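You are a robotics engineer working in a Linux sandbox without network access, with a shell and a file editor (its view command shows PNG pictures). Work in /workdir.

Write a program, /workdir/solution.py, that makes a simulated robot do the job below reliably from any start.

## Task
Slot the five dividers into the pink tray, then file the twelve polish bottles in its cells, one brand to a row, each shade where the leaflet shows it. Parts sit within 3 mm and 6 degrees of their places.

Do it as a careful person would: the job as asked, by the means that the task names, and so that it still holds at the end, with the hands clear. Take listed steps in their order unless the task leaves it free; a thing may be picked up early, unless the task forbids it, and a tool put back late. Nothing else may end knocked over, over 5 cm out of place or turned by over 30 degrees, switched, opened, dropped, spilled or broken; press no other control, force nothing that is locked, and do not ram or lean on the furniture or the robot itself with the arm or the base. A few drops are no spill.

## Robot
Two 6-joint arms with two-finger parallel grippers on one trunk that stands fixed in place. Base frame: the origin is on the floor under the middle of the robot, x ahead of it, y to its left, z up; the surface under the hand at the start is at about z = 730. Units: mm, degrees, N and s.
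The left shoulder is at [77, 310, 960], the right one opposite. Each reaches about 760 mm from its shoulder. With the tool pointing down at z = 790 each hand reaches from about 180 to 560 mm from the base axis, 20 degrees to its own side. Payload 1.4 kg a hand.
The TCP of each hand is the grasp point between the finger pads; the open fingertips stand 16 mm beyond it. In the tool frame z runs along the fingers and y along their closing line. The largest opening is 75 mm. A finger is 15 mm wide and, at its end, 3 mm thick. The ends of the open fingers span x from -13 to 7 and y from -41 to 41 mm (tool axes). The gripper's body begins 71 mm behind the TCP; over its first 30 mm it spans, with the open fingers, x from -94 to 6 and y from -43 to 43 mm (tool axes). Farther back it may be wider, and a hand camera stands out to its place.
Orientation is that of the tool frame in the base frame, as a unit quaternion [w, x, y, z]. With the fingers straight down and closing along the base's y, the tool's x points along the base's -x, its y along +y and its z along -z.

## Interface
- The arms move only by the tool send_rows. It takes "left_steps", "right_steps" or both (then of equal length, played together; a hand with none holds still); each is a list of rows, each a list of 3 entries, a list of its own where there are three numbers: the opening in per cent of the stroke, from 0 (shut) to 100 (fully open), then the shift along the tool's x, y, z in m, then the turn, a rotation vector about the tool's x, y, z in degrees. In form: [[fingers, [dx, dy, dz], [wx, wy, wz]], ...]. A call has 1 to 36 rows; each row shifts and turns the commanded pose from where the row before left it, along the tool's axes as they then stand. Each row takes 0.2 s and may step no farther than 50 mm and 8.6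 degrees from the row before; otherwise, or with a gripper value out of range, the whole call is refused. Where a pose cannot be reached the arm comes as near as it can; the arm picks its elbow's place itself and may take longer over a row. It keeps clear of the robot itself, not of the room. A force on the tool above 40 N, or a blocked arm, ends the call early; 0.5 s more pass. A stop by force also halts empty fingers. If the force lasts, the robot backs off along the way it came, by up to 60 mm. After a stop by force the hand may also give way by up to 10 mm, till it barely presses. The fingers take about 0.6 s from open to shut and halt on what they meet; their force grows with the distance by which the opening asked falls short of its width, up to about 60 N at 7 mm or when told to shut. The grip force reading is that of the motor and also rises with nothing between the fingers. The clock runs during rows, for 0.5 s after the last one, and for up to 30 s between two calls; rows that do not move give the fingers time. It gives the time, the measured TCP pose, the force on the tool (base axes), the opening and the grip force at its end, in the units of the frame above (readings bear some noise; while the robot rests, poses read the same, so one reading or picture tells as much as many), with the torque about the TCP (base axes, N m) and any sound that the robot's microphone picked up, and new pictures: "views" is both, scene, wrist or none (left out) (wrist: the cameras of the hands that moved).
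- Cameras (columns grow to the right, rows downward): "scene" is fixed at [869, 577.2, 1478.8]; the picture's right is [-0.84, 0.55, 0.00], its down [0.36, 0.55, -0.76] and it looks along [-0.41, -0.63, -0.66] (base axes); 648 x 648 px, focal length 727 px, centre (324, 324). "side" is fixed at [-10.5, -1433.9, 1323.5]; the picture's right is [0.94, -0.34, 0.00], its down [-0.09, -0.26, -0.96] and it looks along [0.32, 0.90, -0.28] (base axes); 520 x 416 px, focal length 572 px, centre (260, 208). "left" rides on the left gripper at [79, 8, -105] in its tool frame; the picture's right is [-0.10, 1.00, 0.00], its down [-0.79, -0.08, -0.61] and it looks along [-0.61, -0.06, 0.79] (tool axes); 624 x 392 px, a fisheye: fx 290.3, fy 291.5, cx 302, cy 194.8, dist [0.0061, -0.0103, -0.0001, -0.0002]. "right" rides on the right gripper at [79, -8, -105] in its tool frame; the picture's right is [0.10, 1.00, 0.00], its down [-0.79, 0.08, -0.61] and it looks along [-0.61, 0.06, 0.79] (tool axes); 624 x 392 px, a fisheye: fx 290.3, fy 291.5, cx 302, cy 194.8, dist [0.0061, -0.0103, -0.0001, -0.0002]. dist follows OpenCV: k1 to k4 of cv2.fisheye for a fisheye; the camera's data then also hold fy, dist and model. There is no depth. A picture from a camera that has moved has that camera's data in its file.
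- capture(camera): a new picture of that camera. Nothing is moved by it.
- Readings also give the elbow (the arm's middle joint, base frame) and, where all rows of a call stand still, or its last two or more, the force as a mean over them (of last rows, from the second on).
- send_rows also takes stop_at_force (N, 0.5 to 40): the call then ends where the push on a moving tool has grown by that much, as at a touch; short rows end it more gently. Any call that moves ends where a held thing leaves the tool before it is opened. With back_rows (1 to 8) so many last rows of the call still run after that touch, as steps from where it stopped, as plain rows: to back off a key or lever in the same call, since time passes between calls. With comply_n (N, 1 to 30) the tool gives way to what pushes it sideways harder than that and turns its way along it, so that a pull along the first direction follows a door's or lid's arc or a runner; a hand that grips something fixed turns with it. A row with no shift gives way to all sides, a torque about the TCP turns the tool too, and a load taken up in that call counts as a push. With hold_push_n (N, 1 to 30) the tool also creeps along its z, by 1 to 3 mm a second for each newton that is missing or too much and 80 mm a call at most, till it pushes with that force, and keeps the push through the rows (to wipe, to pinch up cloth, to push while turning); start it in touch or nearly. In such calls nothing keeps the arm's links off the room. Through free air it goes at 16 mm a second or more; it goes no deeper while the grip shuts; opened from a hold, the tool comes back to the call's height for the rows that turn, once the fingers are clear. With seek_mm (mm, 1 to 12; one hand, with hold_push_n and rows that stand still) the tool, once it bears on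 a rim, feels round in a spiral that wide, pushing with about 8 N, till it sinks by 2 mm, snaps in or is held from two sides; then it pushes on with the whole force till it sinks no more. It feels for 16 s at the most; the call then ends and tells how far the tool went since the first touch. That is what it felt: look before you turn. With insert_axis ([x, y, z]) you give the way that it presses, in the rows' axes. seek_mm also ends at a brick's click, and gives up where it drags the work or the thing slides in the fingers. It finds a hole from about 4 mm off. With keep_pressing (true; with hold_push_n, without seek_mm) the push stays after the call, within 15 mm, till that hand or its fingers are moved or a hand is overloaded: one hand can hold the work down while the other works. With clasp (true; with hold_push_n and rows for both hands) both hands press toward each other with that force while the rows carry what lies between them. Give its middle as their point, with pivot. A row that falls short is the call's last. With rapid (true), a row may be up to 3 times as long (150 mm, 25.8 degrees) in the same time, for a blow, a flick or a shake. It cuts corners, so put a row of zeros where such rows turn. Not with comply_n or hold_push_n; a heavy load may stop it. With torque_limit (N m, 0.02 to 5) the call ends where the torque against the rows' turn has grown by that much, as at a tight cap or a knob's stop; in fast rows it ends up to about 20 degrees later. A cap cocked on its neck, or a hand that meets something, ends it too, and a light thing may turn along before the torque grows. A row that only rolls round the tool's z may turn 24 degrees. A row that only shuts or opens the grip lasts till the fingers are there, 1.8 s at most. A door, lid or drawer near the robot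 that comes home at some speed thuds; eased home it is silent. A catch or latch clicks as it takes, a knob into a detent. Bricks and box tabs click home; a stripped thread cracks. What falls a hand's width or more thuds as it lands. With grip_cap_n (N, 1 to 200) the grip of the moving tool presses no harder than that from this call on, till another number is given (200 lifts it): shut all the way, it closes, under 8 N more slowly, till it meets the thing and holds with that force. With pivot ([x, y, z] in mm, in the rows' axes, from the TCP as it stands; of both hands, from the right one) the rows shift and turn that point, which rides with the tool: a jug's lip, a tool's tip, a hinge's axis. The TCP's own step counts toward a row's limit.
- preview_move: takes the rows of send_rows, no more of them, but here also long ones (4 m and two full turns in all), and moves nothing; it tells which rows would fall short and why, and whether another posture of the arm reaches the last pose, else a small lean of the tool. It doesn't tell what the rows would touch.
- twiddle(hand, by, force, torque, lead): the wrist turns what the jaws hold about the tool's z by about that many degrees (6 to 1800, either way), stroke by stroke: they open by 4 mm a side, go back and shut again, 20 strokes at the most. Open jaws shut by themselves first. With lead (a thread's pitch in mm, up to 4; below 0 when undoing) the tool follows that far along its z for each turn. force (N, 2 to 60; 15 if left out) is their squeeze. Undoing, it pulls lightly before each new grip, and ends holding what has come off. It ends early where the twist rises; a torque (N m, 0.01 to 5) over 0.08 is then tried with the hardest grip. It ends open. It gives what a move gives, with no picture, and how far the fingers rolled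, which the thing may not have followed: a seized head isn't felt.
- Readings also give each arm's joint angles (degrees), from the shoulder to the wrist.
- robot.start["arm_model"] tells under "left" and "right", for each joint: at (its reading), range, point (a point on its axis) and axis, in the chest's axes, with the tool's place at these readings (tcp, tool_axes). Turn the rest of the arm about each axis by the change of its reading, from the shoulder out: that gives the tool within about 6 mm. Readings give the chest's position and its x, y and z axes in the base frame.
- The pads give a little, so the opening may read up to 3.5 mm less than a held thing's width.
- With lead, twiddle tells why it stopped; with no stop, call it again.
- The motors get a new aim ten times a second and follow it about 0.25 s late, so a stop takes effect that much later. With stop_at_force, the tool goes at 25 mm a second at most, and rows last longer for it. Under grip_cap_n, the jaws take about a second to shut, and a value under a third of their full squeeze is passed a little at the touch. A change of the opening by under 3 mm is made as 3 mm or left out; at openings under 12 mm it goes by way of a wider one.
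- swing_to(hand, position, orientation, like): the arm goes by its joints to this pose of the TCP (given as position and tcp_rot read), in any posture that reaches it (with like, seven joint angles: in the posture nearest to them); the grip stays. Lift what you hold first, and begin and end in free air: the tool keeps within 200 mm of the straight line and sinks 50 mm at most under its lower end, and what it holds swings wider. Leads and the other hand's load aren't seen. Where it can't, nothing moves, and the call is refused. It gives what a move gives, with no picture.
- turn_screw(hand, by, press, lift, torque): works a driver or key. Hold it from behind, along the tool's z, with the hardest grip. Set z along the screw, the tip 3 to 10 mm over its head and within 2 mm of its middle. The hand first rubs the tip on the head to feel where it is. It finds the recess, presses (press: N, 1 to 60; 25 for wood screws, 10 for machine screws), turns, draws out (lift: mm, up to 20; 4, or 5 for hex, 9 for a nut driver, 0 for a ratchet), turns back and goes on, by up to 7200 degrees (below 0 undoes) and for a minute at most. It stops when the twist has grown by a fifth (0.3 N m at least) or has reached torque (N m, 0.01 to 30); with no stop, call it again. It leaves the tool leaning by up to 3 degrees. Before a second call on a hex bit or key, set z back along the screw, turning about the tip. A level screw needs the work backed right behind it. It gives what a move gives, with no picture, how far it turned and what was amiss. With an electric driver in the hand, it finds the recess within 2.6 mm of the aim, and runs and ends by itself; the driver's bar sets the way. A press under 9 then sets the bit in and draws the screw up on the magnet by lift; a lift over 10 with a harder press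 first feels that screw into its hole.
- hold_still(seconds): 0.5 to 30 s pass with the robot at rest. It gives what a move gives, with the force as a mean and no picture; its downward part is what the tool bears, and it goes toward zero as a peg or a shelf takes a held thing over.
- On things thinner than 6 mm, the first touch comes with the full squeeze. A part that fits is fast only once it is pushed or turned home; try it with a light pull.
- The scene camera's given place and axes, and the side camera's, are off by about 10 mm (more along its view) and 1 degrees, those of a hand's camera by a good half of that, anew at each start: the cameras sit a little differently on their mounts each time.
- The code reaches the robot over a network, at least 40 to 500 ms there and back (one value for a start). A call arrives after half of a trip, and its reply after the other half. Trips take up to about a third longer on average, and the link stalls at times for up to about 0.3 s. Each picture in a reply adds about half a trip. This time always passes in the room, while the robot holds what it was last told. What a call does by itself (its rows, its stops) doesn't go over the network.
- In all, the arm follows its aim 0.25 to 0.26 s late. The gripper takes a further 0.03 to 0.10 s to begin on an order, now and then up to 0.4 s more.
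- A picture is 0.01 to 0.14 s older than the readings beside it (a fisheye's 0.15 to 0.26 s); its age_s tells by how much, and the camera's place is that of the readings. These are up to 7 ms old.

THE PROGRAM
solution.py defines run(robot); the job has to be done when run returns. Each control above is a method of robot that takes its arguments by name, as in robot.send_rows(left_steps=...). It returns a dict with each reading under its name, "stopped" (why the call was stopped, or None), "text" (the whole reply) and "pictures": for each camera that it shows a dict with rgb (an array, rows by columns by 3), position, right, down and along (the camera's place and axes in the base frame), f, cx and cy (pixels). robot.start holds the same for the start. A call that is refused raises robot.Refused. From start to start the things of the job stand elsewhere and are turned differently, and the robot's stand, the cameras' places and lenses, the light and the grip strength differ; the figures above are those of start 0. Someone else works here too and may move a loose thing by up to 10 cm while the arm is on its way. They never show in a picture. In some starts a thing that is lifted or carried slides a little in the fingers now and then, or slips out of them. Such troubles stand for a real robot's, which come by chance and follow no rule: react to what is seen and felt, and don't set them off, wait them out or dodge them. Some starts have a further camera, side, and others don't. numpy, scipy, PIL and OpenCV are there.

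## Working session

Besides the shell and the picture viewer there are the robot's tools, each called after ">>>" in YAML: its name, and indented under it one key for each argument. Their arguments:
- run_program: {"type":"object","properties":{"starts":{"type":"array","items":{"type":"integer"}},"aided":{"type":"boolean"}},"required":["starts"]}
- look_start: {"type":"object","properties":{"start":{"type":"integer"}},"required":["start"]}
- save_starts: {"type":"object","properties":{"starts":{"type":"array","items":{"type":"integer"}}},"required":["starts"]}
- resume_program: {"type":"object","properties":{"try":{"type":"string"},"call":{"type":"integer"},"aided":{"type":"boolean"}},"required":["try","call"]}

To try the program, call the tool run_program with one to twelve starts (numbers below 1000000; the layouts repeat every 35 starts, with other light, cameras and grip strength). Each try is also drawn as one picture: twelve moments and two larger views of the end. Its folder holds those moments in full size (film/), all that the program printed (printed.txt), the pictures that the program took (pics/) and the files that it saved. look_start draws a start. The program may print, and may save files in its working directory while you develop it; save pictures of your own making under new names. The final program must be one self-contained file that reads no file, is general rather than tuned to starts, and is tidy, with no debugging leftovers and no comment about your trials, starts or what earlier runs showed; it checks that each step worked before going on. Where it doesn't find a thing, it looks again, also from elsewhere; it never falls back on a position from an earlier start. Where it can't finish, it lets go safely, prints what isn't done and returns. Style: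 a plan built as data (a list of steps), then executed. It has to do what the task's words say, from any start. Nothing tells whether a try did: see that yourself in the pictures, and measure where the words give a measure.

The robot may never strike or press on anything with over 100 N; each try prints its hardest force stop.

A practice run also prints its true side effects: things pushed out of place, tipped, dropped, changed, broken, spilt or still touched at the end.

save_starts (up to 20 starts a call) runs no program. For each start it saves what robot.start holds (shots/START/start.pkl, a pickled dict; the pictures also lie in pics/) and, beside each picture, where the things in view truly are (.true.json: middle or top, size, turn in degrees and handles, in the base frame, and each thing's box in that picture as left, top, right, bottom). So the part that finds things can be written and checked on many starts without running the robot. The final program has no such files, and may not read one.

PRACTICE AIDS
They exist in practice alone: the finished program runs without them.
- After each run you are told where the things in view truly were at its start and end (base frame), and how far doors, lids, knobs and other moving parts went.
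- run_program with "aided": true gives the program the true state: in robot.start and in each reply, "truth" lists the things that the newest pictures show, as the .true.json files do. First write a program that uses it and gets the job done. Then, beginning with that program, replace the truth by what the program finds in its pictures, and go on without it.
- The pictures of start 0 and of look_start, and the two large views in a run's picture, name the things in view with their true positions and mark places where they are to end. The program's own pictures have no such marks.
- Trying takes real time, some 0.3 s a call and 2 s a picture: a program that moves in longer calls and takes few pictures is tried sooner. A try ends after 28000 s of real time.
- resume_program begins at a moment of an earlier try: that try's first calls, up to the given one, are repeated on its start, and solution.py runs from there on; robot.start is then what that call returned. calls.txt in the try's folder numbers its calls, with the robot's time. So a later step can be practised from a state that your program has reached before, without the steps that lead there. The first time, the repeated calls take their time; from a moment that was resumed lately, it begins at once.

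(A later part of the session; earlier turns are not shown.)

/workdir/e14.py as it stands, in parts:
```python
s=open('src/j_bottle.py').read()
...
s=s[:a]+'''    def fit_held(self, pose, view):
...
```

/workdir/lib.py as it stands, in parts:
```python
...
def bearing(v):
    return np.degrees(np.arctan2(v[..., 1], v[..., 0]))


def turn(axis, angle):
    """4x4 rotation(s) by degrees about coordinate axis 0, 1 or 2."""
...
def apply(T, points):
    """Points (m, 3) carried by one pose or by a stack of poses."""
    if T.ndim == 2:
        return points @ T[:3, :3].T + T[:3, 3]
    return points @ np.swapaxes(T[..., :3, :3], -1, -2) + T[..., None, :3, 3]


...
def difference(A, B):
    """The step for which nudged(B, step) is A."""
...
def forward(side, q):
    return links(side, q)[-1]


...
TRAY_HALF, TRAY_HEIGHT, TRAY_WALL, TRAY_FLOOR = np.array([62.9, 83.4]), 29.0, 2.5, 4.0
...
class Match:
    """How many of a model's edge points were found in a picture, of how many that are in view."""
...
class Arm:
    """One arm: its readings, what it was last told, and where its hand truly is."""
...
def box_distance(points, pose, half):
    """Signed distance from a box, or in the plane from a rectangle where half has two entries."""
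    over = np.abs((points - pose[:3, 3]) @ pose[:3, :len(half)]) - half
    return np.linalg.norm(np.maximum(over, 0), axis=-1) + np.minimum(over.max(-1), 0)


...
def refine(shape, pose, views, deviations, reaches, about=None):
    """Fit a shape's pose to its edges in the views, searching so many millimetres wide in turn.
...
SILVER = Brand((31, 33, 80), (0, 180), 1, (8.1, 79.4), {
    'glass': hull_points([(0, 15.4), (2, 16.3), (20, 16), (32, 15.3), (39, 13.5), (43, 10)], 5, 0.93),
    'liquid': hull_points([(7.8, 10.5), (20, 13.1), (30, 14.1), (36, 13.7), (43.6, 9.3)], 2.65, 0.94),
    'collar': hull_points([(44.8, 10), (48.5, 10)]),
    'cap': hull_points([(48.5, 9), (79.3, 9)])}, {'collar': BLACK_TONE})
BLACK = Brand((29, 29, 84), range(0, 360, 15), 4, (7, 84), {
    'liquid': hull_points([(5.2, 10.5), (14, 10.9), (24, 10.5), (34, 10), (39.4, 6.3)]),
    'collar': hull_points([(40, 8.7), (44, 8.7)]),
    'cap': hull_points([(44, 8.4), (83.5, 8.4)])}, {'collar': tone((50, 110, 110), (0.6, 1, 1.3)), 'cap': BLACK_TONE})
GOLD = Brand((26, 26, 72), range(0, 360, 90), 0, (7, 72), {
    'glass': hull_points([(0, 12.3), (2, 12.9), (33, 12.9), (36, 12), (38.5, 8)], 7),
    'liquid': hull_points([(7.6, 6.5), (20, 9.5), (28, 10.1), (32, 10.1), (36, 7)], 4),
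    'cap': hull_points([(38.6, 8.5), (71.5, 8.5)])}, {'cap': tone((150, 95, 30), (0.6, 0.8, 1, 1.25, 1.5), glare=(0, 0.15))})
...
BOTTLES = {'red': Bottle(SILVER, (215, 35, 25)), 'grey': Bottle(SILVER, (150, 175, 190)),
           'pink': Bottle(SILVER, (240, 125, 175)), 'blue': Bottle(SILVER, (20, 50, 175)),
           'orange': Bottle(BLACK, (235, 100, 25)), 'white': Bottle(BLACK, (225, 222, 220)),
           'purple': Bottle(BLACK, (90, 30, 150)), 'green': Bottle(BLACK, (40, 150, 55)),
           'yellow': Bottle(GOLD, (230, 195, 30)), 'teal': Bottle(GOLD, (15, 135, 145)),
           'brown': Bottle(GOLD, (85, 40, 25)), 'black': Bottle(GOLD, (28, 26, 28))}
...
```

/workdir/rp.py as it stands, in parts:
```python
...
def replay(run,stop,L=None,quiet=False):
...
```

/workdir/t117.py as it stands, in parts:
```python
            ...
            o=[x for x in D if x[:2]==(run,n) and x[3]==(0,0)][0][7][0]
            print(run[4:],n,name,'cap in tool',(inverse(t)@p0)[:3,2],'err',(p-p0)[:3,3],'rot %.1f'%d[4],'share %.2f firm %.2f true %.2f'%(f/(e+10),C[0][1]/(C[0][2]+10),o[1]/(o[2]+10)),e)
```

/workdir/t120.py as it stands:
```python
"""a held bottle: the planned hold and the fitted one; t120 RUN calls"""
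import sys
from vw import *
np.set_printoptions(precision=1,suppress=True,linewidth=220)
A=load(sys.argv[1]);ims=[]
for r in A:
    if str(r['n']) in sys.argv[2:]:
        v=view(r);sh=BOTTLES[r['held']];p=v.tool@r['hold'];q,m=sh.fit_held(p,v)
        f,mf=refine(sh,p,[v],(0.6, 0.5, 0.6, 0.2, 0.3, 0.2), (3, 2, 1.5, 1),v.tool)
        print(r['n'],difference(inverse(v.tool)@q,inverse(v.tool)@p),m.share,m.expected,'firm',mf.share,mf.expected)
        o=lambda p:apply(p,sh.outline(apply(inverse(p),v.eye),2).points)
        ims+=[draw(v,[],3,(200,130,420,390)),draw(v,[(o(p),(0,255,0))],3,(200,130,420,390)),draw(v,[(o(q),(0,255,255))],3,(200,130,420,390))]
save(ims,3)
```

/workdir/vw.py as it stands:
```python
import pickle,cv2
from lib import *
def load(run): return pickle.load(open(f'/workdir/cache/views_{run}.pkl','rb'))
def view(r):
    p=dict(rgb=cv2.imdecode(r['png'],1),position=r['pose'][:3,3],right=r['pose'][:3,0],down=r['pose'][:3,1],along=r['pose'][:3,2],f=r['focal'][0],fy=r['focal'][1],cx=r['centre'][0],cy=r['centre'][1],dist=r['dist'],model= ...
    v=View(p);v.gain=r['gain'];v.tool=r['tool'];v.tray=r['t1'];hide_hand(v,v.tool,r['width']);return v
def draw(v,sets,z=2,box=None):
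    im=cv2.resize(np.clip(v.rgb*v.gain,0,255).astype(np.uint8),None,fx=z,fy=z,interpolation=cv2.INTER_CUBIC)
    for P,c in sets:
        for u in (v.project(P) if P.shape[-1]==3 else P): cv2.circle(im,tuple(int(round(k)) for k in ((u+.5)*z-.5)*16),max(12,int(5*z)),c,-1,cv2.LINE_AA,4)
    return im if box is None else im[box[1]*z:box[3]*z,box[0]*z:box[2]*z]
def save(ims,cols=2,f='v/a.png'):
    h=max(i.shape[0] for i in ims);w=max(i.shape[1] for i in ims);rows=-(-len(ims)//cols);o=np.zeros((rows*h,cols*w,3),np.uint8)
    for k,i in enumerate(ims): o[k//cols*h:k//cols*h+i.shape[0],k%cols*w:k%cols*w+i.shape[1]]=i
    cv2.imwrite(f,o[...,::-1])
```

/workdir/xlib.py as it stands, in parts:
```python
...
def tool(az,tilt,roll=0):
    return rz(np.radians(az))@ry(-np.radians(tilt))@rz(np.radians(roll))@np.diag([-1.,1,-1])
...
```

```bash
cd /workdir && ./lg 030_start381 425 445; echo; ./lg 030_start381 462 545; echo; ./lg 030_start354 28 118; grep -n '^2[23][28] held' runs/030_*/log.txt
```

```text
426 look right b0.78 t0.01 trim [0.3 -1.2 -0.7 -0.1 -0.1 -0.1] tray [15.4 -0.4 -0.1]
426 recognise yellow [-2.3 -2.7 0 0 0 0] 0.54 85
427 take yellow miss [0.1 -0.1 -0.4 -0.1 0.1 -0.2] q [8.6 63.3 63.5 -0.9 78.7 -8.7]
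428 width 16.6/17.0
431 look right b0.60 t0.00 trim [0.7 0.9 0.2 -0.1 0.1 -0.2] tray [15.4 -0.4 -0.1]
431 held [0.6 -0.4 0.4 0 0 0] 0.72 61 w 16.6
431 over [-0.2 0.4 0 -0.2 0.4 0]
433 look right b0.49 t0.00 trim [0.1 0.6 0.2 0 0.1 0.1] tray [15.4 -0.4 -0.1]
433 held [0 0 0 0 0 0] 0.00 0 w 16.6
433 down 1 [-1.2 1.5 1.8 -1.1 1.4 1.8] felt [-0.1 1 2]
436 look right b0.52 t0.00 trim [1.6 1.1 0.6 -0.2 0 -0.2] tray [15.4 -0.4 -0.1]
436 held [0.2 0.1 0.3 0 0 0] 0.56 62 w 16.6
436 down 1 [15.4 7.9 27.4 13.9 7.2 27.3] felt [12 7.5 25.8]
437 MISHAP the yellow would not go in
439 look right b0.60 t0.34 trim [0.4 0.5 -0.9 -0.1 0.1 -0.1] tray [14.3 2 -0.3]
439 held [0 -0.1 0.1 0 0 0] 0.71 62 w 16.6
439 over [2.4 -1.4 0 2.3 -1.5 0]
441 look right b0.50 t0.00 trim [0.4 0 -0.3 0 0 0] tray [14.3 2 -0.3]
441 held [0 0 0 0 0 0] 0.00 0 w 16.6
441 down 1 [0 -0.5 1.4 -0.1 -0.6 1.4] felt [-0.3 -0.1 1]
444 look right b0.60 t0.36 trim [0.3 1.4 -0.5 -0.1 0.1 -0.1] tray [14.7 2.4 -0.4]
444 recognise yellow [6.3 1.5 -1.9 -0.1 0.1 0] 0.66 60

463 look left b0.75 t0.49 trim [0.2 0.9 -0.2 -0.1 0.1 -0.1] tray [14.6 1.1 -0.1]
463 recognise yellow [-0.2 0 -0.6 0 0 0] 0.70 63
463 DONE is_seated yellow [0.8 0.2]
466 look left b0.78 t0.63 trim [-0.4 0.1 -0.2 -0.2 -0.1 0.1] tray [13.8 0.9 0.2]
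469 look left b0.92 t0.45 trim [0 -0.1 0 0 0 0] tray [15.2 1.2 0.1]
472 look right b0.92 t0.44 trim [0.2 0.8 0 -0.1 0 -0.1] tray [14.7 1.1 -0.3]
475 look right b0.79 t0.62 trim [-0.8 -0.8 -0.4 0.2 -0.1 -0.1] tray [13.3 0.7 -0.4]
475 recognise blue [0.1 -0.1 0 0 0 0] 0.79 232
475 recognise pink [0.1 0.1 0 0 0 0] 0.79 296
475 recognise grey [-0.2 0.3 0 0 0 0] 0.75 300
475 recognise red [-1 0.3 0 0 0 0] 0.76 243
475 recognise green [-0.1 0.2 0 0 0 0] 0.64 196
475 recognise purple [-0.7 0.3 0 0 0 0] 0.66 227
475 recognise white [-0.5 0.1 0 0 0 0] 0.35 224
475 recognise orange [4.8 0.6 0 0 0 0] 0.64 194
475 recognise black [0.5 0 0 0 0 0] 0.73 149
475 recognise brown [0.1 0 0 0 0 0] 0.79 182
475 recognise teal [-0.1 0 0 0 0 0] 0.84 181
475 recognise yellow [0.4 -0.5 0 0 0 0] 0.70 145
475 CHECK ['pink', 'orange'] [True, True, True, True] [0.3 2.2 0.6 0.4 1.4 1.2 1.3 5.3 1.5 1 0.7 0.4]
475 MOVE pink left 5.5 grip [-0.6 3.6 71.4] [0.1 -0.7 -0.7] to [552.1 35.9 740] [0 0 1]
478 look left b0.73 t0.01 trim [-0.7 0.2 0.3 0.1 -0.1 0.1] tray [13.3 0.7 -0.4]
478 recognise pink [0.4 0.6 0 0 0 0] 0.32 52
479 take pink miss [-0.2 0.6 -0.1 0 0 0.3] q [22.8 57.6 64.8 28.9 52.6 -45.5]
480 width 17.2/18.0
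483 look left b0.81 t0.01 trim [-0.1 0 -0.3 0.1 0.1 0.2] tray [13.3 0.7 -0.4]
483 held [0.1 0.1 -0.9 0 4 0] 0.56 75 w 17.2
483 over [-1.7 6.6 -1.7 -1.3 4.7 -1.7]
485 look left b0.28 t0.05 trim [1.3 0.1 0.1 -0.3 0 0] tray [13.3 0.7 -0.4]
485 held [0 0 0 0 0 0] 0.00 0 w 17.2
485 down 1 [6.7 -6 22.9 6.3 -5 22.9] felt [4.9 -5.1 22.4]
486 MISHAP the pink would not go in
488 look left b0.74 t0.01 trim [-0.4 0 0.1 0.1 0 0.1] tray [13.3 0.7 -0.4]
488 held [0.1 -0.1 -0.1 0 0 0] 0.59 76 w 17.2
488 over [-1 1.5 -1.9 -0.9 1.5 -1.9]
490 look left b0.30 t0.08 trim [1 -0.9 0.7 -0.3 -0.1 0] tray [13.3 0.7 -0.4]
490 held [0 0 0 0 0 0] 0.00 0 w 17.2
490 down 1 [6.8 -4.7 22.7 6.4 -4 22.6] felt [5.1 -3 22.1]
491 MISHAP the pink would not go in
493 look left b0.66 t0.02 trim [0.7 0.3 -0.2 0 0.1 0] tray [13.3 0.7 -0.4]
493 held [-0.4 0.1 -0.5 0 0.1 0] 0.45 86 w 17.2
493 over [0.4 0 -2 0.4 -0.2 -2]
495 look left b0.53 t0.00 trim [3.3 2.4 -1 -0.1 0.2 0] tray [13.3 0.7 -0.4]
495 held [0 0 0 0 0 0] 0.00 0 w 17.2
495 down 1 [1.2 -2.5 -0.5 1.2 -2.6 -0.5] felt [-1.3 -0.2 0.2]
498 look left b0.61 t0.04 trim [-0.6 0.2 -0.3 0 -0.1 -0.1] tray [13.3 0.7 -0.4]
498 recognise pink [0.9 -1.4 0 0.1 -0.1 0] 0.53 106
500 look left b0.81 t0.54 trim [0.4 0.4 -0.3 -0.1 0 -0.1] tray [15.3 2.6 -0.3]
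502 look left b0.66 t0.20 trim [1.1 1.2 -0.7 -0.2 0 -0.2] tray [15.3 2.6 -0.3]
504 look left b0.89 t0.00 trim [0.5 0.4 -0.6 0 0 0] tray [15.3 2.6 -0.3]
504 recognise pink [1.1 1.3 0 0 0 0] 0.52 333
504 faces pink 89.0 weight 5.5 3
504 MOVE pink left 4.6 grip [3.6 0.6 71.4] [-0.7 -0.1 -0.7] to [554.2 37.9 740] [0 0 1]
507 look left b0.72 t0.52 trim [0.3 0 -0.1 0 0.1 0] tray [15.3 1.5 -0.1]
507 recognise pink [-0.5 0.8 0 0 0 0] 0.61 112
508 take pink miss [0.3 0.4 -0.3 -0.3 0.2 0.2] q [1.4 59.5 60.2 50.1 46.1 -72.7]
509 width 17.3/18.0
512 look left b0.59 t0.01 trim [0.3 -0.4 0.4 0 0.2 -0.1] tray [15.3 1.5 -0.1]
512 held [-0.1 -0.4 -0.4 0 0 0] 0.52 76 w 17.3
512 over [1.8 3.9 1.5 1.7 3.9 1.5]
514 look left b0.26 t0.05 trim [1.8 0.8 0.2 0 0.4 0] tray [15.3 1.5 -0.1]
514 held [0 0 0 0 0 0] 0.00 0 w 17.3
514 down 1 [-2.1 -0.3 0.5 -2.2 -0.4 0.5] felt [-0.7 0.8 0.7]
517 look left b0.27 t0.05 trim [1.4 0.9 -0.1 0 0.2 0.1] tray [15.3 1.5 -0.1]
517 held [0 0 0 0 0 0] 0.00 0 w 17.3
517 down 1 [0.2 0.9 0.3 0.3 0.8 0.3] felt [0 1 0.6]
520 look left b0.56 t0.03 trim [-0.9 0.6 -0.6 0 -0.2 -0.1] tray [15.3 1.5 -0.1]
520 recognise pink [-5.2 0.8 -0.8 0.1 0.2 0] 0.34 51
523 look left b0.85 t0.61 trim [-0.6 -0.5 0 0 -0.1 0.1] tray [14 0.5 0.3]
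525 look left b0.73 t0.22 trim [0.5 0.7 0 0 0.1 -0.1] tray [15.1 0.7 -0.4]
527 look left b0.92 t0.57 trim [-0.6 0.9 -0.1 0 -0.1 0] tray [14.8 1.7 0]
527 recognise pink [1.4 0.8 0 0 0 0] 0.32 224
527 MOVE pink left 7.0 grip [2.8 -0.5 72.1] [-0.6 0.1 -0.8] to [553.8 37.2 740] [0 0 1]
529 look left b0.72 t0.00 trim [0.6 0.3 0.2 0 0.2 0] tray [14.8 1.7 0]
529 recognise pink [4.2 -2 0 0 0 0] 0.52 59
530 take pink miss [-1.1 -0.1 -0.2 0.1 0.2 0] q [33 53.9 67.8 25.8 104 22]
531 width 17.2/18.0
534 look left b0.73 t0.02 trim [-0.4 0.3 0.4 0.1 0.2 0] tray [14.8 1.7 0]
534 held [-0.1 0 -0.1 0 0 0] 0.55 85 w 17.2
534 over [2.2 -1.6 -0.6 2.1 -1.5 -0.6]
536 look left b0.50 t0.01 trim [-0.4 0 0.1 0.1 0 0.1] tray [14.8 1.7 0]
536 held [0 0 0 0 0 0] 0.00 0 w 17.2
536 down 1 [-0.7 1.4 -0.2 -0.6 1.4 -0.2] felt [-0.6 1.3 0.3]
539 look left b0.50 t0.01 trim [0.1 -0.6 0 0 0.1 -0.1] tray [14.8 1.7 0]
539 held [0 0 0 0 0 0] 0.00 0 w 17.2
539 down 1 [-0.5 0.6 -0.3 -0.4 0.6 -0.3] felt [-0.2 -0.3 -0.3]
542 look left b0.73 t0.01 trim [0.4 0 0 0 0.2 0] tray [14.8 1.7 0]
542 recognise pink [0 0 -0.2 0.2 0 0] 0.52 61
542 DONE is_seated pink [0.8 0.2]
545 look left b0.88 t0.34 trim [-0.2 0.2 0.1 0 0 0] tray [14.7 1.6 -0.2]

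29 look right b0.55 t0.89 trim [0.1 -0.2 0.1 0 0 0] tray [59.7 0.8 0]
29 recognise long divider 1 [0.1 0.5 0 0 0 -0.1] 0.82 80
30 take long divider 1 miss [0.3 0.4 0.5 -0.1 0 0.1] q [56.2 39.4 102.8 35 85 -31]
31 width 1.8/2.0
34 look right b0.72 t0.70 trim [0.7 0.8 -0.3 0 0.3 0] tray [60.8 0.1 0.1]
34 held [0.6 0.1 -0.1 0 0 0.3] 0.57 20 w 1.5
34 over [0.5 -0.6 -0.4 0.5 -1.6 -1.6]
36 look right b0.71 t0.91 trim [0.6 0.6 -0.3 -0.1 0.2 0] tray [61.1 -0.5 0]
36 held [0 -0.1 0 0 0 0.1] 0.57 20 w 1.5
36 down 1 [3.2 -2.3 5.8 3.2 -2.9 6.4] felt [2.8 -2.4 6.3]
39 look right b0.68 t0.93 trim [0.4 0.3 -0.2 0 0.2 0] tray [61.2 -0.7 0]
39 sound -0.8
41 look right b0.69 t0.94 trim [0.3 -0.1 -0.3 0 0.2 0] tray [60.9 -0.6 0.1]
41 held [0.7 -0.1 -0.1 0 0 0] 0.57 20 w 1.5
43 look right b0.70 t0.92 trim [0.4 0.1 -0.3 -0.1 0.2 0] tray [61.2 -0.7 0]
43 held [0 0 0 0 0 0] 0.57 20 w 1.5
43 down 1 [0.5 -0.2 -0.3 0.5 -0.2 -0.3] felt [0.2 -0.4 -0.2]
44 down 2 [9.8 -3.4 10.3 9.7 -1.6 16.6] felt [9.8 -2.5 13.5]
47 look right b0.68 t0.95 trim [0.1 0.3 -0.1 0 0.1 0] tray [61.3 -1 0]
47 sound 0.2
49 look right b0.69 t0.94 trim [0.1 -0.1 0 0 0.1 0] tray [60.9 -0.9 0]
49 held [-0.1 0 0 0 0 0] 0.57 20 w 1.5
51 look right b0.69 t0.93 trim [0.3 -0.1 -0.1 0 0.1 -0.1] tray [61.2 -0.7 0]
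51 held [0 0 0 0 0 0] 0.57 20 w 1.5
51 down 1 [-0.8 1.5 -1.4 -0.8 1.6 -1] felt [-0.6 1.6 -1]
54 look right b0.70 t0.93 trim [0.2 0 -0.3 -0.1 0.1 -0.1] tray [61.2 -0.7 0]
54 held [0 0 0 0 0 0] 0.63 20 w 1.5
54 down 1 [1.3 0.3 -0.6 1.3 0.1 -0.1] felt [1.2 0.2 -0.1]
55 down 2 [9.6 -2.3 9.9 9.5 -0.8 16.4] felt [9.6 -1.6 13.2]
58 look right b0.68 t0.94 trim [0.2 0.1 0 -0.1 0 0] tray [61.3 -0.9 0]
58 sound 0.1
60 look right b0.70 t0.94 trim [0.2 -0.2 0 0 0 0] tray [61 -0.7 0]
60 held [-0.1 0 0 0 0 0] 0.57 20 w 1.5
62 look right b0.70 t0.93 trim [0.2 0.1 -0.3 -0.1 0.1 0] tray [61.3 -0.8 0]
62 held [0 0 0 0 0 0] 0.57 20 w 1.5
62 down 1 [2.4 -2.2 1.4 2.4 -2.5 3.1] felt [1.9 -2.6 2.6]
65 look right b0.69 t0.92 trim [0 0.1 -0.1 0 0.1 0] tray [61.3 -1 0]
65 held [0 0 0 0 0 0] 0.57 20 w 1.5
65 down 1 [-1.5 1.5 0.1 -1.5 1.3 -0.1] felt [-1.7 1.1 -0.2]
66 down 2 [1.7 0.6 0.3 1.7 0.5 1.2] felt [1.7 0.5 0.8]
67 down 3 [1 -1.5 6.3 0.9 -1.7 8.2] felt [0.9 -1.6 7.2]
70 look right b0.68 t0.93 trim [0.3 0.1 0.4 0 0 0] tray [62.2 -1.3 0.1]
70 sound 0.0
72 look right b0.68 t0.94 trim [0.2 -0.1 -0.2 0 0 -0.1] tray [61.9 -1.1 0.1]
72 held [0.1 0 0 0 0 0] 0.57 20 w 1.5
74 look right b0.71 t0.94 trim [0.2 0.1 0 0 0.1 0] tray [62.2 -1.2 0.1]
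74 held [0 0 0 0 0 0] 0.57 20 w 1.5
74 down 1 [-0.2 -0.8 1.2 -0.2 0 1.2] felt [-0.7 -0.7 1]
75 down 2 [8.7 -3.8 10.5 8.7 -2.7 15.7] felt [8.7 -3.2 13.1]
78 look right b0.68 t0.94 trim [0.3 0.2 0.4 0 0 0] tray [62.3 -1.5 0]
78 sound 0.5
80 look right b0.69 t0.95 trim [-0.1 -0.1 -0.1 0 0 0] tray [62 -1.2 0.1]
80 held [0 0 0 0 0 0] 0.57 20 w 1.5
80 MISHAP the long divider 1 would not go in
82 look right b0.73 t0.71 trim [0.2 0 -0.1 0 0 -0.1] tray [62 -1.2 0.1]
82 held [0.1 0 0 0 0 0] 0.57 20 w 1.5
82 over [-1.6 -1.2 0.1 -1.6 -1.4 0.1]
84 look right b0.71 t0.92 trim [-0.3 0.2 -0.1 0 0.1 0] tray [62.2 -1.6 0.1]
84 held [0 0 0 0 0 0] 0.60 20 w 1.5
84 down 1 [-0.1 0.4 -0.1 -0.1 0.3 -0.3] felt [-0.7 -0.5 -0.2]
85 down 2 [2.6 0.1 -1.3 2.6 0 -0.5] felt [2.6 0.1 -0.9]
86 down 3 [1 -1.5 4.9 1 -1.3 6.9] felt [1 -1.4 5.9]
89 look right b0.69 t0.93 trim [0.2 -0.1 0.5 0 0 0] tray [63.4 -1.5 0.2]
89 sound -0.3
91 look right b0.69 t0.95 trim [0 0.1 -0.1 0 0 0] tray [63.1 -1.6 0.2]
91 held [0.1 0 0 0 0 0] 0.57 20 w 1.5
93 look right b0.70 t0.91 trim [0.2 -0.1 -0.1 0 0.1 -0.1] tray [63.4 -1.4 0.2]
93 held [0 0 0 0 0 0] 0.57 20 w 1.5
93 down 1 [-1.4 1 -0.6 -1.4 0.6 -0.8] felt [-1 0.8 -0.7]
94 down 2 [2 -0.4 -1.5 2 -1 -0.5] felt [2 -0.7 -1]
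95 down 3 [1.7 -1.7 5.1 1.7 -1.4 7.2] felt [1.7 -1.6 6.2]
98 look right b0.68 t0.94 trim [0 0 0.3 0 0 0] tray [63.4 -1.4 0.4]
98 sound 0.2
100 look right b0.69 t0.95 trim [0 -0.2 -0.1 -0.1 0 0] tray [63 -0.9 0.4]
100 held [-0.1 0 0 0 0 0] 0.57 20 w 1.5
102 look right b0.71 t0.90 trim [0 0 -0.5 0 0.1 0] tray [63.2 -0.9 0.4]
102 held [0 0 0 0 0 0] 0.57 20 w 1.5
102 down 1 [1.8 -3.7 1.7 1.8 -3.5 2.7] felt [1.6 -3.8 2.7]
105 look right b0.70 t0.91 trim [0.1 0 0.1 0 0 -0.1] tray [63.2 -1 0.4]
105 held [0 0 0 0 0 0] 0.57 20 w 1.5
105 down 1 [-1 2.1 -0.8 -1 1.9 -0.9] felt [-1.2 2.1 -1.4]
108 look right b0.70 t0.93 trim [0.1 0.1 0 0 0 0] tray [63.3 -1.3 0.4]
108 held [0.1 0 0 0 0 0] 0.57 20 w 1.5
108 down 1 [0.1 0.5 -1.4 0.1 0.6 -1.6] felt [-0.1 0.4 -1.4]
109 down 2 [2.5 -0.7 -0.4 2.5 -0.2 -0.1] felt [2.5 -0.5 -0.3]
110 down 3 [0.8 -1.3 5.3 0.8 -0.8 7.1] felt [0.8 -1 6.2]
113 look right b0.69 t0.90 trim [0.3 0.1 -0.1 0 0 0] tray [63.7 -1.5 0.7]
113 recognise long divider 1 [-0.7 0.2 -6.8 -1.1 0.1 -0.3] 0.89 80
113 DONE is_seated long divider 1 [0.6 0.4]
113 MOVE long divider 2 right 1.3 grip [-22.8 0 28] [0.1 0 -1] to [445.2 -61.7 740] [0 0 1]
115 look right b0.58 t0.90 trim [0 -0.1 0.1 0 0 0] tray [63.2 0.2 0.5]
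115 recognise long divider 2 [0.8 0.6 0 0 0 -0.3] 0.86 80
116 take long divider 2 miss [0.1 0.2 0.3 0 0.2 -0.1] q [51.8 43.4 95.7 38.4 85.2 -35.3]
117 width 1.8/2.0
runs/030_start352/log.txt:207:222 held [ 5.4  0.1  4.7  0.  14.9  0. ] 0.59 53 w 16.8
runs/030_start353/log.txt:230:232 held [-0. -0. -0.  0.  0. -0.] 0.00 0 w 17.3
runs/030_start354/log.txt:237:238 held [ 8.2 -0.1  8.6  0.  14.4 -0. ] 0.60 33 w 16.2
```

```bash
cd /workdir && export OMP_NUM_THREADS=1 OPENBLAS_NUM_THREADS=1; ./lg 030_start381 412 427; python3 - <<'E'
import pickle
H=dict(pickle.load(open('cache/truth_030_start381.pkl','rb')))
for k in list(range(422,445)):
    B=[t for t in H[k] if 'divider' not in t['name'] and 'centre' in t];t=B[8];print(k,t['centre'],t['tilt'],t['yaw'],t['foot_top_z'],end=' | ')
print()
H=dict(pickle.load(open('cache/truth_030_start354.pkl','rb')))
for k in list(range(30,48)):
    t=max([t for t in H[k] if 'divider' in t['name']],key=lambda t:t['centre'][2]);print(k,t['centre'],t['tilt'],t['yaw'],t['foot_top_z'])
E
sed -i 's/(200,130,420,390)/(200,30,420,330)/g' t120.py; python3 t120.py 030_start381 431
```

```text
413 look right b0.77 t0.00 trim [0 0 0 0 0.1 -0.1] tray [13.9 0 0.1]
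415 look right b0.86 t0.01 trim [1 -0.4 -0.7 -0.1 0.3 -0.1] tray [13.9 0 0.1]
417 look right b0.87 t0.01 trim [0.6 0.7 -2.1 -0.3 0.5 0] tray [13.9 0 0.1]
417 recognise yellow [-1.5 -1.6 0 0 0 0] 0.53 254
417 faces yellow 20.0 weight 2.7 3
421 look left b0.85 t0.47 trim [0.7 -1.9 -0.8 0.1 0.3 0] tray [15.4 -0.4 -0.1]
421 recognise yellow [0.5 -0.1 0 0 0 0] 0.49 326
421 faces yellow 25.3 weight 2.5 4
423 look left b0.75 t0.01 trim [1.6 -0.6 -0.5 -0.1 0.2 -0.1] tray [15.4 -0.4 -0.1]
423 recognise yellow [0.7 0.5 0 0 0 0] 0.49 392
423 faces yellow 24.3 weight 5.1 5
423 MOVE yellow right 4.1 grip [-4 0 63] [0.8 0 -0.6] to [472.5 117.1 740] [0 0 1]
426 look right b0.78 t0.01 trim [0.3 -1.2 -0.7 -0.1 -0.1 -0.1] tray [15.4 -0.4 -0.1]
426 recognise yellow [-2.3 -2.7 0 0 0 0] 0.54 85
427 take yellow miss [0.1 -0.1 -0.4 -0.1 0.1 -0.2] q [8.6 63.3 63.5 -0.9 78.7 -8.7]
422 [713.0, -176.0, 766.0] 0 -154.0 [730.0, 802.0] | 423 [713.0, -176.0, 766.0] 0 -154.0 [730.0, 802.0] | 424 [713.0, -176.0, 766.0] 0 -154.0 [730.0, 802.0] | 425 [713.0, -176.0, 766.0] 0 -154.0 [730.0, 802.0] | 426 [713.0, -176.0, 766.0] 0 -154.0 [730.0, 802.0] | 427 [713.0, -176.0, 766.0] 0 -154.0 [730.0, 802.0] | 428 [713.0, -176.0, 766.0] 0 -154.0 [730.0, 802.0] | 429 [713.0, -176.0, 800.0] 0 -154.0 [764.0, 836.0] | 430 [475.0, 97.0, 828.0] 0 -179.0 [792.0, 864.0] | 431 [475.0, 97.0, 828.0] 0 -179.0 [792.0, 864.0] | 432 [475.0, 98.0, 776.0] 1 -179.0 [740.0, 812.0] | 433 [475.0, 98.0, 776.0] 1 -179.0 [740.0, 812.0] | 434 [474.0, 98.0, 825.0] 0 -179.0 [789.0, 861.0] | 435 [488.0, 102.0, 802.0] 4 -180.0 [765.0, 839.0] | 436 [488.0, 102.0, 802.0] 4 -180.0 [765.0, 839.0] | 437 [488.0, 102.0, 827.0] 4 -180.0 [790.0, 864.0] | 438 [477.0, 97.0, 828.0] 0 -179.0 [792.0, 865.0] | 439 [477.0, 97.0, 828.0] 0 -179.0 [792.0, 865.0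] | 440 [474.0, 98.0, 776.0] 0 -179.0 [740.0, 812.0] | 441 [474.0, 98.0, 776.0] 0 -179.0 [740.0, 812.0] | 442 [474.0, 99.0, 776.0] 0 -179.0 [740.0, 812.0] | 443 [474.0, 99.0, 776.0] 0 -179.0 [740.0, 812.0] | 444 [474.0, 99.0, 776.0] 0 -179.0 [740.0, 812.0] | 
30 [270.0, 20.0, 749.0] 0 -90.0 [736.0, 762.0]
31 [270.0, 20.0, 749.0] 0 -90.0 [736.0, 762.0]
32 [270.0, 20.0, 784.0] 0 -90.0 [771.0, 798.0]
33 [476.0, -54.0, 811.0] 2 -90.0 [795.0, 826.0]
34 [476.0, -54.0, 811.0] 2 -90.0 [795.0, 826.0]
35 [478.0, -58.0, 789.0] 1 -90.0 [775.0, 803.0]
36 [478.0, -59.0, 789.0] 1 -90.0 [775.0, 803.0]
37 [479.0, -58.0, 812.0] 1 -90.0 [798.0, 826.0]
38 [477.0, -76.0, 778.0] 1 -90.0 [765.0, 792.0]
39 [477.0, -76.0, 778.0] 1 -90.0 [765.0, 792.0]
40 [477.0, -76.0, 810.0] 1 -90.0 [796.0, 823.0]
41 [477.0, -76.0, 810.0] 1 -90.0 [796.0, 823.0]
42 [475.0, -60.0, 782.0] 1 -90.0 [767.0, 796.0]
43 [475.0, -60.0, 782.0] 1 -90.0 [767.0, 796.0]
44 [478.0, -59.0, 779.0] 1 -89.0 [766.0, 792.0]
45 [479.0, -59.0, 811.0] 1 -90.0 [797.0, 824.0]
46 [476.0, -74.0, 779.0] 1 -90.0 [765.0, 792.0]
47 [476.0, -74.0, 779.0] 1 -90.0 [765.0, 792.0]
431 [ 0.6 -0.4  0.4  0.   0.  -0. ] 0.7183098591549296 61 firm 0.7183098591549296 61
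```

View /workdir/v/a.png

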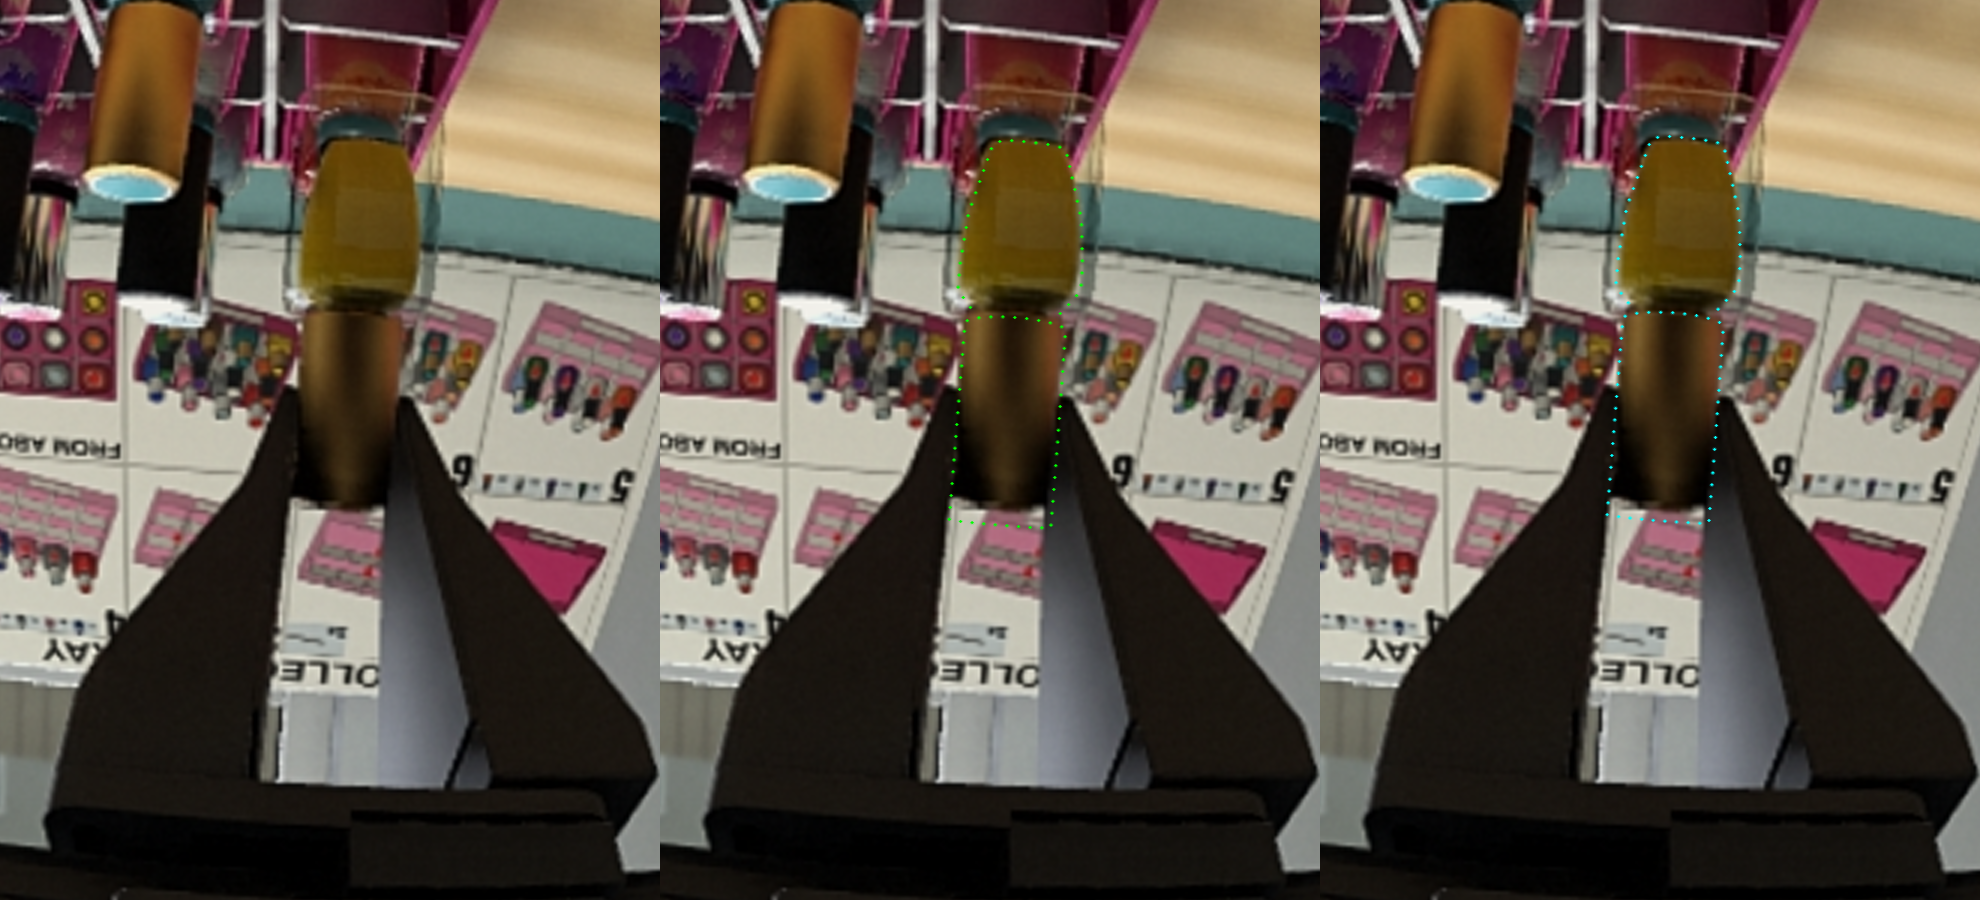

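```bash
cd /workdir && export OMP_NUM_THREADS=1 OPENBLAS_NUM_THREADS=1; ls -la cache/views_* cache/truth_* | awk '{print $5,$9}' | tr '\n' ' '; cat > t121.py <<'E'
"""commanded against reached joints per glide; t121 RUN a b"""
import sys,rp,numpy as np
np.set_printoptions(precision=2,suppress=True,linewidth=220)
run=sys.argv[1];a,b=map(int,sys.argv[2:4]);L=rp.own(run);L.tripped=lambda *a:None
fo=L.Arm.follow;se=L.Arm.send;C=[]
def send(s,c,o=None): C[:]=[np.array(c)];se(s,c,o)
def follow(s,path,opening=None):
    l0=s.link.copy();fo(s,path,opening)
    if s.robot.n>=a:
        p=np.array(path);print(s.robot.n,len(p),'move',p[-1]-l0,'miss',s.link-p[-1],'cmd-q',C[0][-1]-s.q,'mm',L.difference(L.forward(s.side,s.link),L.forward(s.side,p[-1]))[:3].round(1),np.round(s.robot.last[s.name+'_wrist_force']))
L.Arm.follow=follow;L.Arm.send=send
rp.replay(run,b,L,True)
E
python3 t121.py 030_start354 30 67
```

```text
749769 cache/truth_026_start0.pkl 1413777 cache/truth_026_start1.pkl 1782153 cache/truth_026_start12.pkl 1352772 cache/truth_026_start19.pkl 1613214 cache/truth_026_start5.pkl 1038363 cache/truth_026_start8.pkl 1223724 cache/truth_027_start0.pkl 1383279 cache/truth_027_start1.pkl 1179141 cache/truth_027_start21.pkl 1585062 cache/truth_027_start29.pkl 1387971 cache/truth_027_start6.pkl 1136913 cache/truth_027_start8.pkl 1221378 cache/truth_028_start365.pkl 709878 cache/truth_028_start368.pkl 1087638 cache/truth_028_start372.pkl 1404393 cache/truth_028_start374.pkl 1010211 cache/truth_028_start378.pkl 742731 cache/truth_028_start381.pkl 1204956 cache/truth_030_start352.pkl 949206 cache/truth_030_start353.pkl 1247193 cache/truth_030_start354.pkl 1172103 cache/truth_030_start355.pkl 67220 cache/truth_030_start368.pkl 1348080 cache/truth_030_start381.pkl 79150086 cache/views_024_start0.pkl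 89611147 cache/views_024_start17.pkl 64041926 cache/views_024_start26.pkl 73708440 cache/views_024_start4.pkl 51360029 cache/views_024_start5.pkl 94873416 cache/views_024_start8.pkl 42566063 cache/views_026_start0.pkl 80999913 cache/views_026_start1.pkl 110542338 cache/views_026_start12.pkl 81673174 cache/views_026_start19.pkl 97149504 cache/views_026_start5.pkl 64084612 cache/views_026_start8.pkl 71953832 cache/views_027_start0.pkl 99153622 cache/views_027_start29.pkl 69476002 cache/views_028_start365.pkl 38114553 cache/views_028_start368.pkl 59833600 cache/views_028_start372.pkl 86714128 cache/views_028_start374.pkl 57177975 cache/views_028_start378.pkl 47717595 cache/views_028_start381.pkl 69816774 cache/views_030_start354.pkl 70274248 cache/views_030_start355.pkl 83591503 cache/views_030_start381.pkl 30 8 move [ 0.4  4.5  2.3 -6.9 -0.1  0.6] miss [-0.  -0.   0.2 -0.2 -0.1  0.1] cmd-q [ 0.2  0.8  0.2 -0.4 -0.4  0.2] mm [-0.4 -0.3 -0.5] [0. 0. 2.]
32 6 move [-0.  -4.5 -2.   6.5 -0.  -0.1] miss [ 0.  -0.3  0.5 -0.7  0.  -0.1] cmd-q [ 0.1 -0.8 -1.1  1.2 -0.  -0.2] mm [ 0.1  0.5 -0.3] [-0.  0. -3.]
33 15 move [-26.8  19.5 -41.8  23.3  -3.7 -26.7] miss [ 0.1  0.4 -0.8  0.5  0.4  0.2] cmd-q [-0.3  0.5  0.2  0.  -0.8 -0.5] mm [ 1.  -0.1  0.3] [-7. -2.  1.]
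35 8 move [-0.7 -0.3  7.2 -7.5 -0.1 -1. ] miss [ 0.2 -0.4 -0.8  0.5  0.1  0.3] cmd-q [-0.4 -0.9  1.2 -1.1 -0.6 -0.6] mm [2.1 2.4 6.3] [2. 2. 0.]
37 4 move [-0.  -1.5 -2.6  4.   0.  -0. ] miss [ 0.  -0.1 -0.  -0.2 -0.   0. ] cmd-q [-0.  -1.2 -0.6  0.7 -0.1  0. ] mm [1.1 0.8 0.7] [ 2.  2. -2.]
38 12 move [-1.8  0.4  7.9 -7.5 -0.9 -2.1] miss [-0.2 -0.1 -0.4  0.5  0.2 -0.2] cmd-q [-0.1  0.9  0.8 -1.  -0.6 -0.1] mm [ 1.3 -1.3  2.2] [-1.  1.  4.]
40 5 move [-0.  -2.4 -3.3  5.7 -0.  -0. ] miss [ 0.  -0.2  0.5 -0.6  0.   0. ] cmd-q [-0.  -1.1 -1.1  1.  -0.1 -0. ] mm [ 0.   0.3 -0.7] [-1. -0. -3.]
42 8 move [ 2.   4.  -0.9 -2.9  0.7  2. ] miss [-0.   0.1 -0.2  0.1 -0.   0. ] cmd-q [ 0.2  0.7 -0.4 -0.6  0.4  0.3] mm [ 0.4  0.2 -0.2] [-5. -3.  0.]
44 6 move [-0.2  1.3  1.7 -2.4  1.3 -0.3] miss [ 0.1 -1.4 -0.6  0.4 -1.7 -0.3] cmd-q [ 0.3  2.3  0.  -1.   2.3  0.7] mm [ 2.5  8.3 12.9] [-7. -4.  4.]
45 5 move [-0.  -2.3 -3.6  5.9 -0.  -0. ] miss [-0.1  0.4 -0.6  0.2 -0.2  0.1] cmd-q [ 0.1 -1.6  0.   0.3  0.2 -0.1] mm [ 1.2  0.5 -0.5] [-0.  0. -2.]
46 12 move [-1.5  0.4  7.7 -7.3 -0.1 -1. ] miss [-0.1 -0.2 -0.4  0.6 -0.  -0.1] cmd-q [-0.1  1.   0.8 -1.1 -0.4 -0.2] mm [ 0.9 -0.3  3.1] [0. 0. 3.]
48 5 move [-0.  -2.3 -3.4  5.8 -0.  -0. ] miss [ 0.   0.3 -0.8  0.5  0.   0. ] cmd-q [-0.1 -1.6  0.2  0.  -0.  -0. ] mm [1.1 0.9 0.9] [ 0.  0. -2.]
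50 9 move [ 1.7  3.6  0.3 -3.7  0.8  1.8] miss [-0.1 -0.   0.3  0.  -0.4 -0.2] cmd-q [ 0.3  0.9  0.1 -0.6  0.8  0.5] mm [-1.4 -0.6 -1.1] [-2. -2.  1.]
52 5 move [-0.  -2.  -3.4  5.4 -0.  -0. ] miss [ 0.   0.3 -0.4 -0.1  0.   0. ] cmd-q [ 0.1 -1.5 -0.2  0.6  0.1  0.1] mm [ 1.4  1.1 -0.6] [ 2.  1. -2.]
53 8 move [ 0.1  1.8  3.3 -5.3  0.4  0.2] miss [ 0.  -0.   0.1 -0.1 -0.2  0.1] cmd-q [ 0.2  0.9  0.3 -0.5  0.6  0.2] mm [-0.6  0.9 -0.1] [ 1. -1.  1.]
55 6 move [-0.2  1.5  1.3 -2.1  1.4 -0.4] miss [ 0.1 -1.5 -0.4  0.5 -1.9 -0.3] cmd-q [ 0.4  2.3 -0.2 -1.   2.5  0.7] mm [ 1.2  7.9 12.5] [-5. -4.  5.]
56 5 move [-0.  -2.3 -3.7  6.  -0.  -0. ] miss [-0.1  0.1 -0.4  0.1 -0.2 -0.1] cmd-q [ 0.1 -1.3 -0.2  0.4  0.3  0.1] mm [1.  0.7 1. ] [ 1. -0. -2.]
57 12 move [-1.5  0.7  7.4 -7.4  0.2 -0.9] miss [-0.1 -0.  -0.6  0.5  0.1  0.1] cmd-q [-0.1  0.9  1.  -1.1  0.3 -0.4] mm [ 1.3 -0.5  2.8] [2. 1. 4.]
59 5 move [-0.  -2.3 -3.5  5.8  0.  -0. ] miss [ 0.  -0.   0.2  0.  -0.   0. ] cmd-q [-0.  -1.2 -0.8  0.5  0.  -0. ] mm [-0.9 -0.1 -0.4] [ 1.  1. -2.]
61 8 move [ 1.7  3.9 -0.7 -3.2  0.6  1.6] miss [-0.1 -0.3  0.  -0.4 -0.4  0. ] cmd-q [ 0.3  1.2 -0.6 -0.2  0.8  0.3] mm [1.9 1.3 2.4] [-2. -1.  1.]
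63 4 move [-0.  -1.7 -3.1  4.8 -0.  -0. ] miss [ 0.  -0.3  0.2 -0.1  0.   0. ] cmd-q [ 0.1 -1.  -0.8  0.6  0.1  0.1] mm [0.  0.4 1.5] [ 1. -0. -3.]
64 8 move [ 0.   1.9  3.5 -4.7  0.4 -0.1] miss [-0.  -0.3  0.7 -0.3  0.1  0.1] cmd-q [-0.1  1.2 -0.3 -0.2  0.3 -0.4] mm [-1.  -1.2 -0.3] [0. 0. 1.]
66 6 move [-0.2  1.9  0.7 -1.9  1.2 -0.3] miss [ 0.2 -0.2  0.3 -0.3 -0.2  0.2] cmd-q [ 0.2  1.1 -0.9 -0.2  0.6  0.2] mm [-0.4  1.9  0.7] [-2. -1.  1.]
67 4 move [ 0.5  2.7 -1.4 -0.3  1.5  0.4] miss [-0.2 -0.6 -0.7  0.9 -0.6 -0.1] cmd-q [ 0.4  1.4  0.1 -1.5  1.   0.4] mm [1.8 1.  7. ] [-6. -4.  4.]
```

```bash
cd /workdir && export OMP_NUM_THREADS=1 OPENBLAS_NUM_THREADS=1; cat > t122.py <<'E'
"""collect first held views of upright bottles with the true centre (tray frame by the dividers)"""
import sys,glob,os
from vw import *
out=[]
for f in sorted(glob.glob('cache/views_0[23]*')):
    run=f[12:-4]
    if not os.path.exists(f'cache/truth_{run}.pkl'): continue
    A=load(run);H=dict(pickle.load(open(f'cache/truth_{run}.pkl','rb')));last=None
    for r in A:
        new=r['held']!=last;last=r['held']
        if not new or r['held'] not in BOTTLES or r['held']=='black' or r['n'] not in H: continue
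        p=r['tool']@r['hold']
        if p[2,2]<0.99 or box_distance(p[:3,3],r['t1'],TRAY_HALF)>0 or p[2,3]<780: continue
        D=[t for t in H[r['n']] if 'divider' in t['name']];B=[t for t in H[r['n']] if t['name']=='polish bottle']
        if len(D)<5 or not B: continue
        c=np.mean([t['centre'] for t in D],0);yaw=bearing(r['t1'][:3,0])-bearing(r['board'][:3,0])
        t=max(B,key=lambda t:t['centre'][2]);e=(np.array(t['centre'])-c)@turn(2,yaw)[:3,:3]+17*Z
        r=dict(r,true=apply(r['t1'],e),run=run,tilt=t['tilt'],tray_seen=not np.allclose(r['t0'],r['t1']));r.pop('truth');out.append(r)
    print(run,len(out),flush=True)
pickle.dump(out,open('cache/held_first.pkl','wb'))
E
python3 t122.py | tail -1; cat > t123.py <<'E'
import sys
from vw import *
np.set_printoptions(precision=1,suppress=True,linewidth=220)
A=pickle.load(open('cache/held_first.pkl','rb'))
def down(v): return v.tool @ turn(1, np.degrees(np.arctan2(-v.tool[2, 0], -v.tool[2, 2])))
V={'none':None,'firm':((0.6, 0.5, 0.6, 0.2, 0.3, 0.2), (3, 2, 1.5, 1)),'x2':((2, 0.5, 0.6, 0.2, 0.3, 0.2), (4,3, 2, 1.5, 1)),'x2z1':((2, 0.5, 1.2, 0.2, 0.3, 0.2), (4,3, 2, 1.5, 1)),'x2z2':((2, 0.5, 2, 0.2, 0.3, 0.2), (4,3, 2, 1.5, 1)),'x1.2':((1.2, 0.5, 1, 0.2, 0.3, 0.2), (4,3, 2, 1.5, 1))}
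R={k:[] for k in V};T=[]
for r in A:
    v=view(r);sh=BOTTLES[r['held']];p=v.tool@r['hold'];ab=down(v);T.append([np.degrees(np.arccos(-v.tool[2,2]))*np.sign(-v.tool[2,0]),r['tray_seen'],['red','orange','yellow'].index({SILVER:'red',BLACK:'orange',GOLD:'yellow'}[sh.brand])])
    for k,a in V.items():
        q,m=(p,Match(0,1)) if a is None else refine(sh,p,[v],*a,ab)
        R[k].append([*((r['true']-apply(q,sh.middle))@ab[:3,:3]),m.share])
T=np.array(T);pickle.dump((R,T),open('/tmp/t123.pkl','wb'))
for lo,hi in((-60,-35),(-35,-15),(-15,15),(15,35),(35,60)):
  s=(T[:,0]>=lo)&(T[:,0]<hi)
  if s.sum():
    print('tilt',lo,hi,s.sum(),'tray seen',T[s,1].sum())
    for k,e in R.items(): e=np.array(e)[s];print('   %-6s'%k,'mean',e[:,:3].mean(0),'sd',e[:,:3].std(0),'max',np.abs(e[:,:3]).max(0),'share %.2f'%e[:,3].mean())
E
python3 t123.py
```

```text
030_start381 190
tilt -15 15 2 tray seen 2.0
   none   mean [-0.3  0.5 -1.4] sd [0.5 0.  0.9] max [0.8 0.5 2.3] share 0.00
   firm   mean [ 0.2  0.3 -1.2] sd [0.1 0.1 0.7] max [0.3 0.3 1.8] share 0.46
   x2     mean [ 0.4  0.3 -1.4] sd [0.4 0.1 0.9] max [0.8 0.4 2.3] share 0.47
   x2z1   mean [ 0.3  0.3 -1.2] sd [0.4 0.1 1. ] max [0.7 0.4 2.2] share 0.48
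   x2z2   mean [ 0.1  0.3 -0.9] sd [0.5 0.1 1. ] max [0.6 0.4 2. ] share 0.50
   x1.2   mean [ 0.3  0.2 -1.2] sd [0.3 0.1 0.7] max [0.5 0.4 1.9] share 0.47
tilt 15 35 115 tray seen 110.0
   none   mean [ 0.   0.  -0.6] sd [0.8 0.6 0.8] max [2.3 2.4 2.8] share 0.00
   firm   mean [-0.  -0.  -0.4] sd [0.7 0.6 0.7] max [2.3 2.3 1.9] share 0.57
   x2     mean [-0.1 -0.  -0.4] sd [0.8 0.6 0.8] max [2.7 2.3 2.5] share 0.57
   x2z1   mean [-0.4 -0.  -0.1] sd [0.8 0.6 0.7] max [2.4 2.3 2. ] share 0.57
   x2z2   mean [-0.7 -0.   0.2] sd [0.9 0.6 0.8] max [3.6 2.3 2.3] share 0.58
   x1.2   mean [-0.2 -0.  -0.2] sd [0.7 0.6 0.7] max [2.  2.3 1.8] share 0.57
tilt 35 60 73 tray seen 62.0
   none   mean [ 0.  -0.1 -0.3] sd [1.6 0.7 1.2] max [7.  2.3 5.3] share 0.00
   firm   mean [-0.  -0.1 -0.1] sd [1.6 0.7 1. ] max [7.1 2.7 4.7] share 0.61
   x2     mean [-0.1 -0.1 -0.1] sd [1.6 0.7 0.9] max [7.2 2.7 4.5] share 0.62
   x2z1   mean [-0.3 -0.1  0. ] sd [1.3 0.7 0.8] max [5.8 2.8 2.8] share 0.63
   x2z2   mean [-0.3 -0.1  0.1] sd [1.2 0.7 0.8] max [4.9 2.8 2.6] share 0.64
   x1.2   mean [-0.2 -0.1 -0. ] sd [1.4 0.7 0.8] max [6.8 2.8 3.6] share 0.62
```

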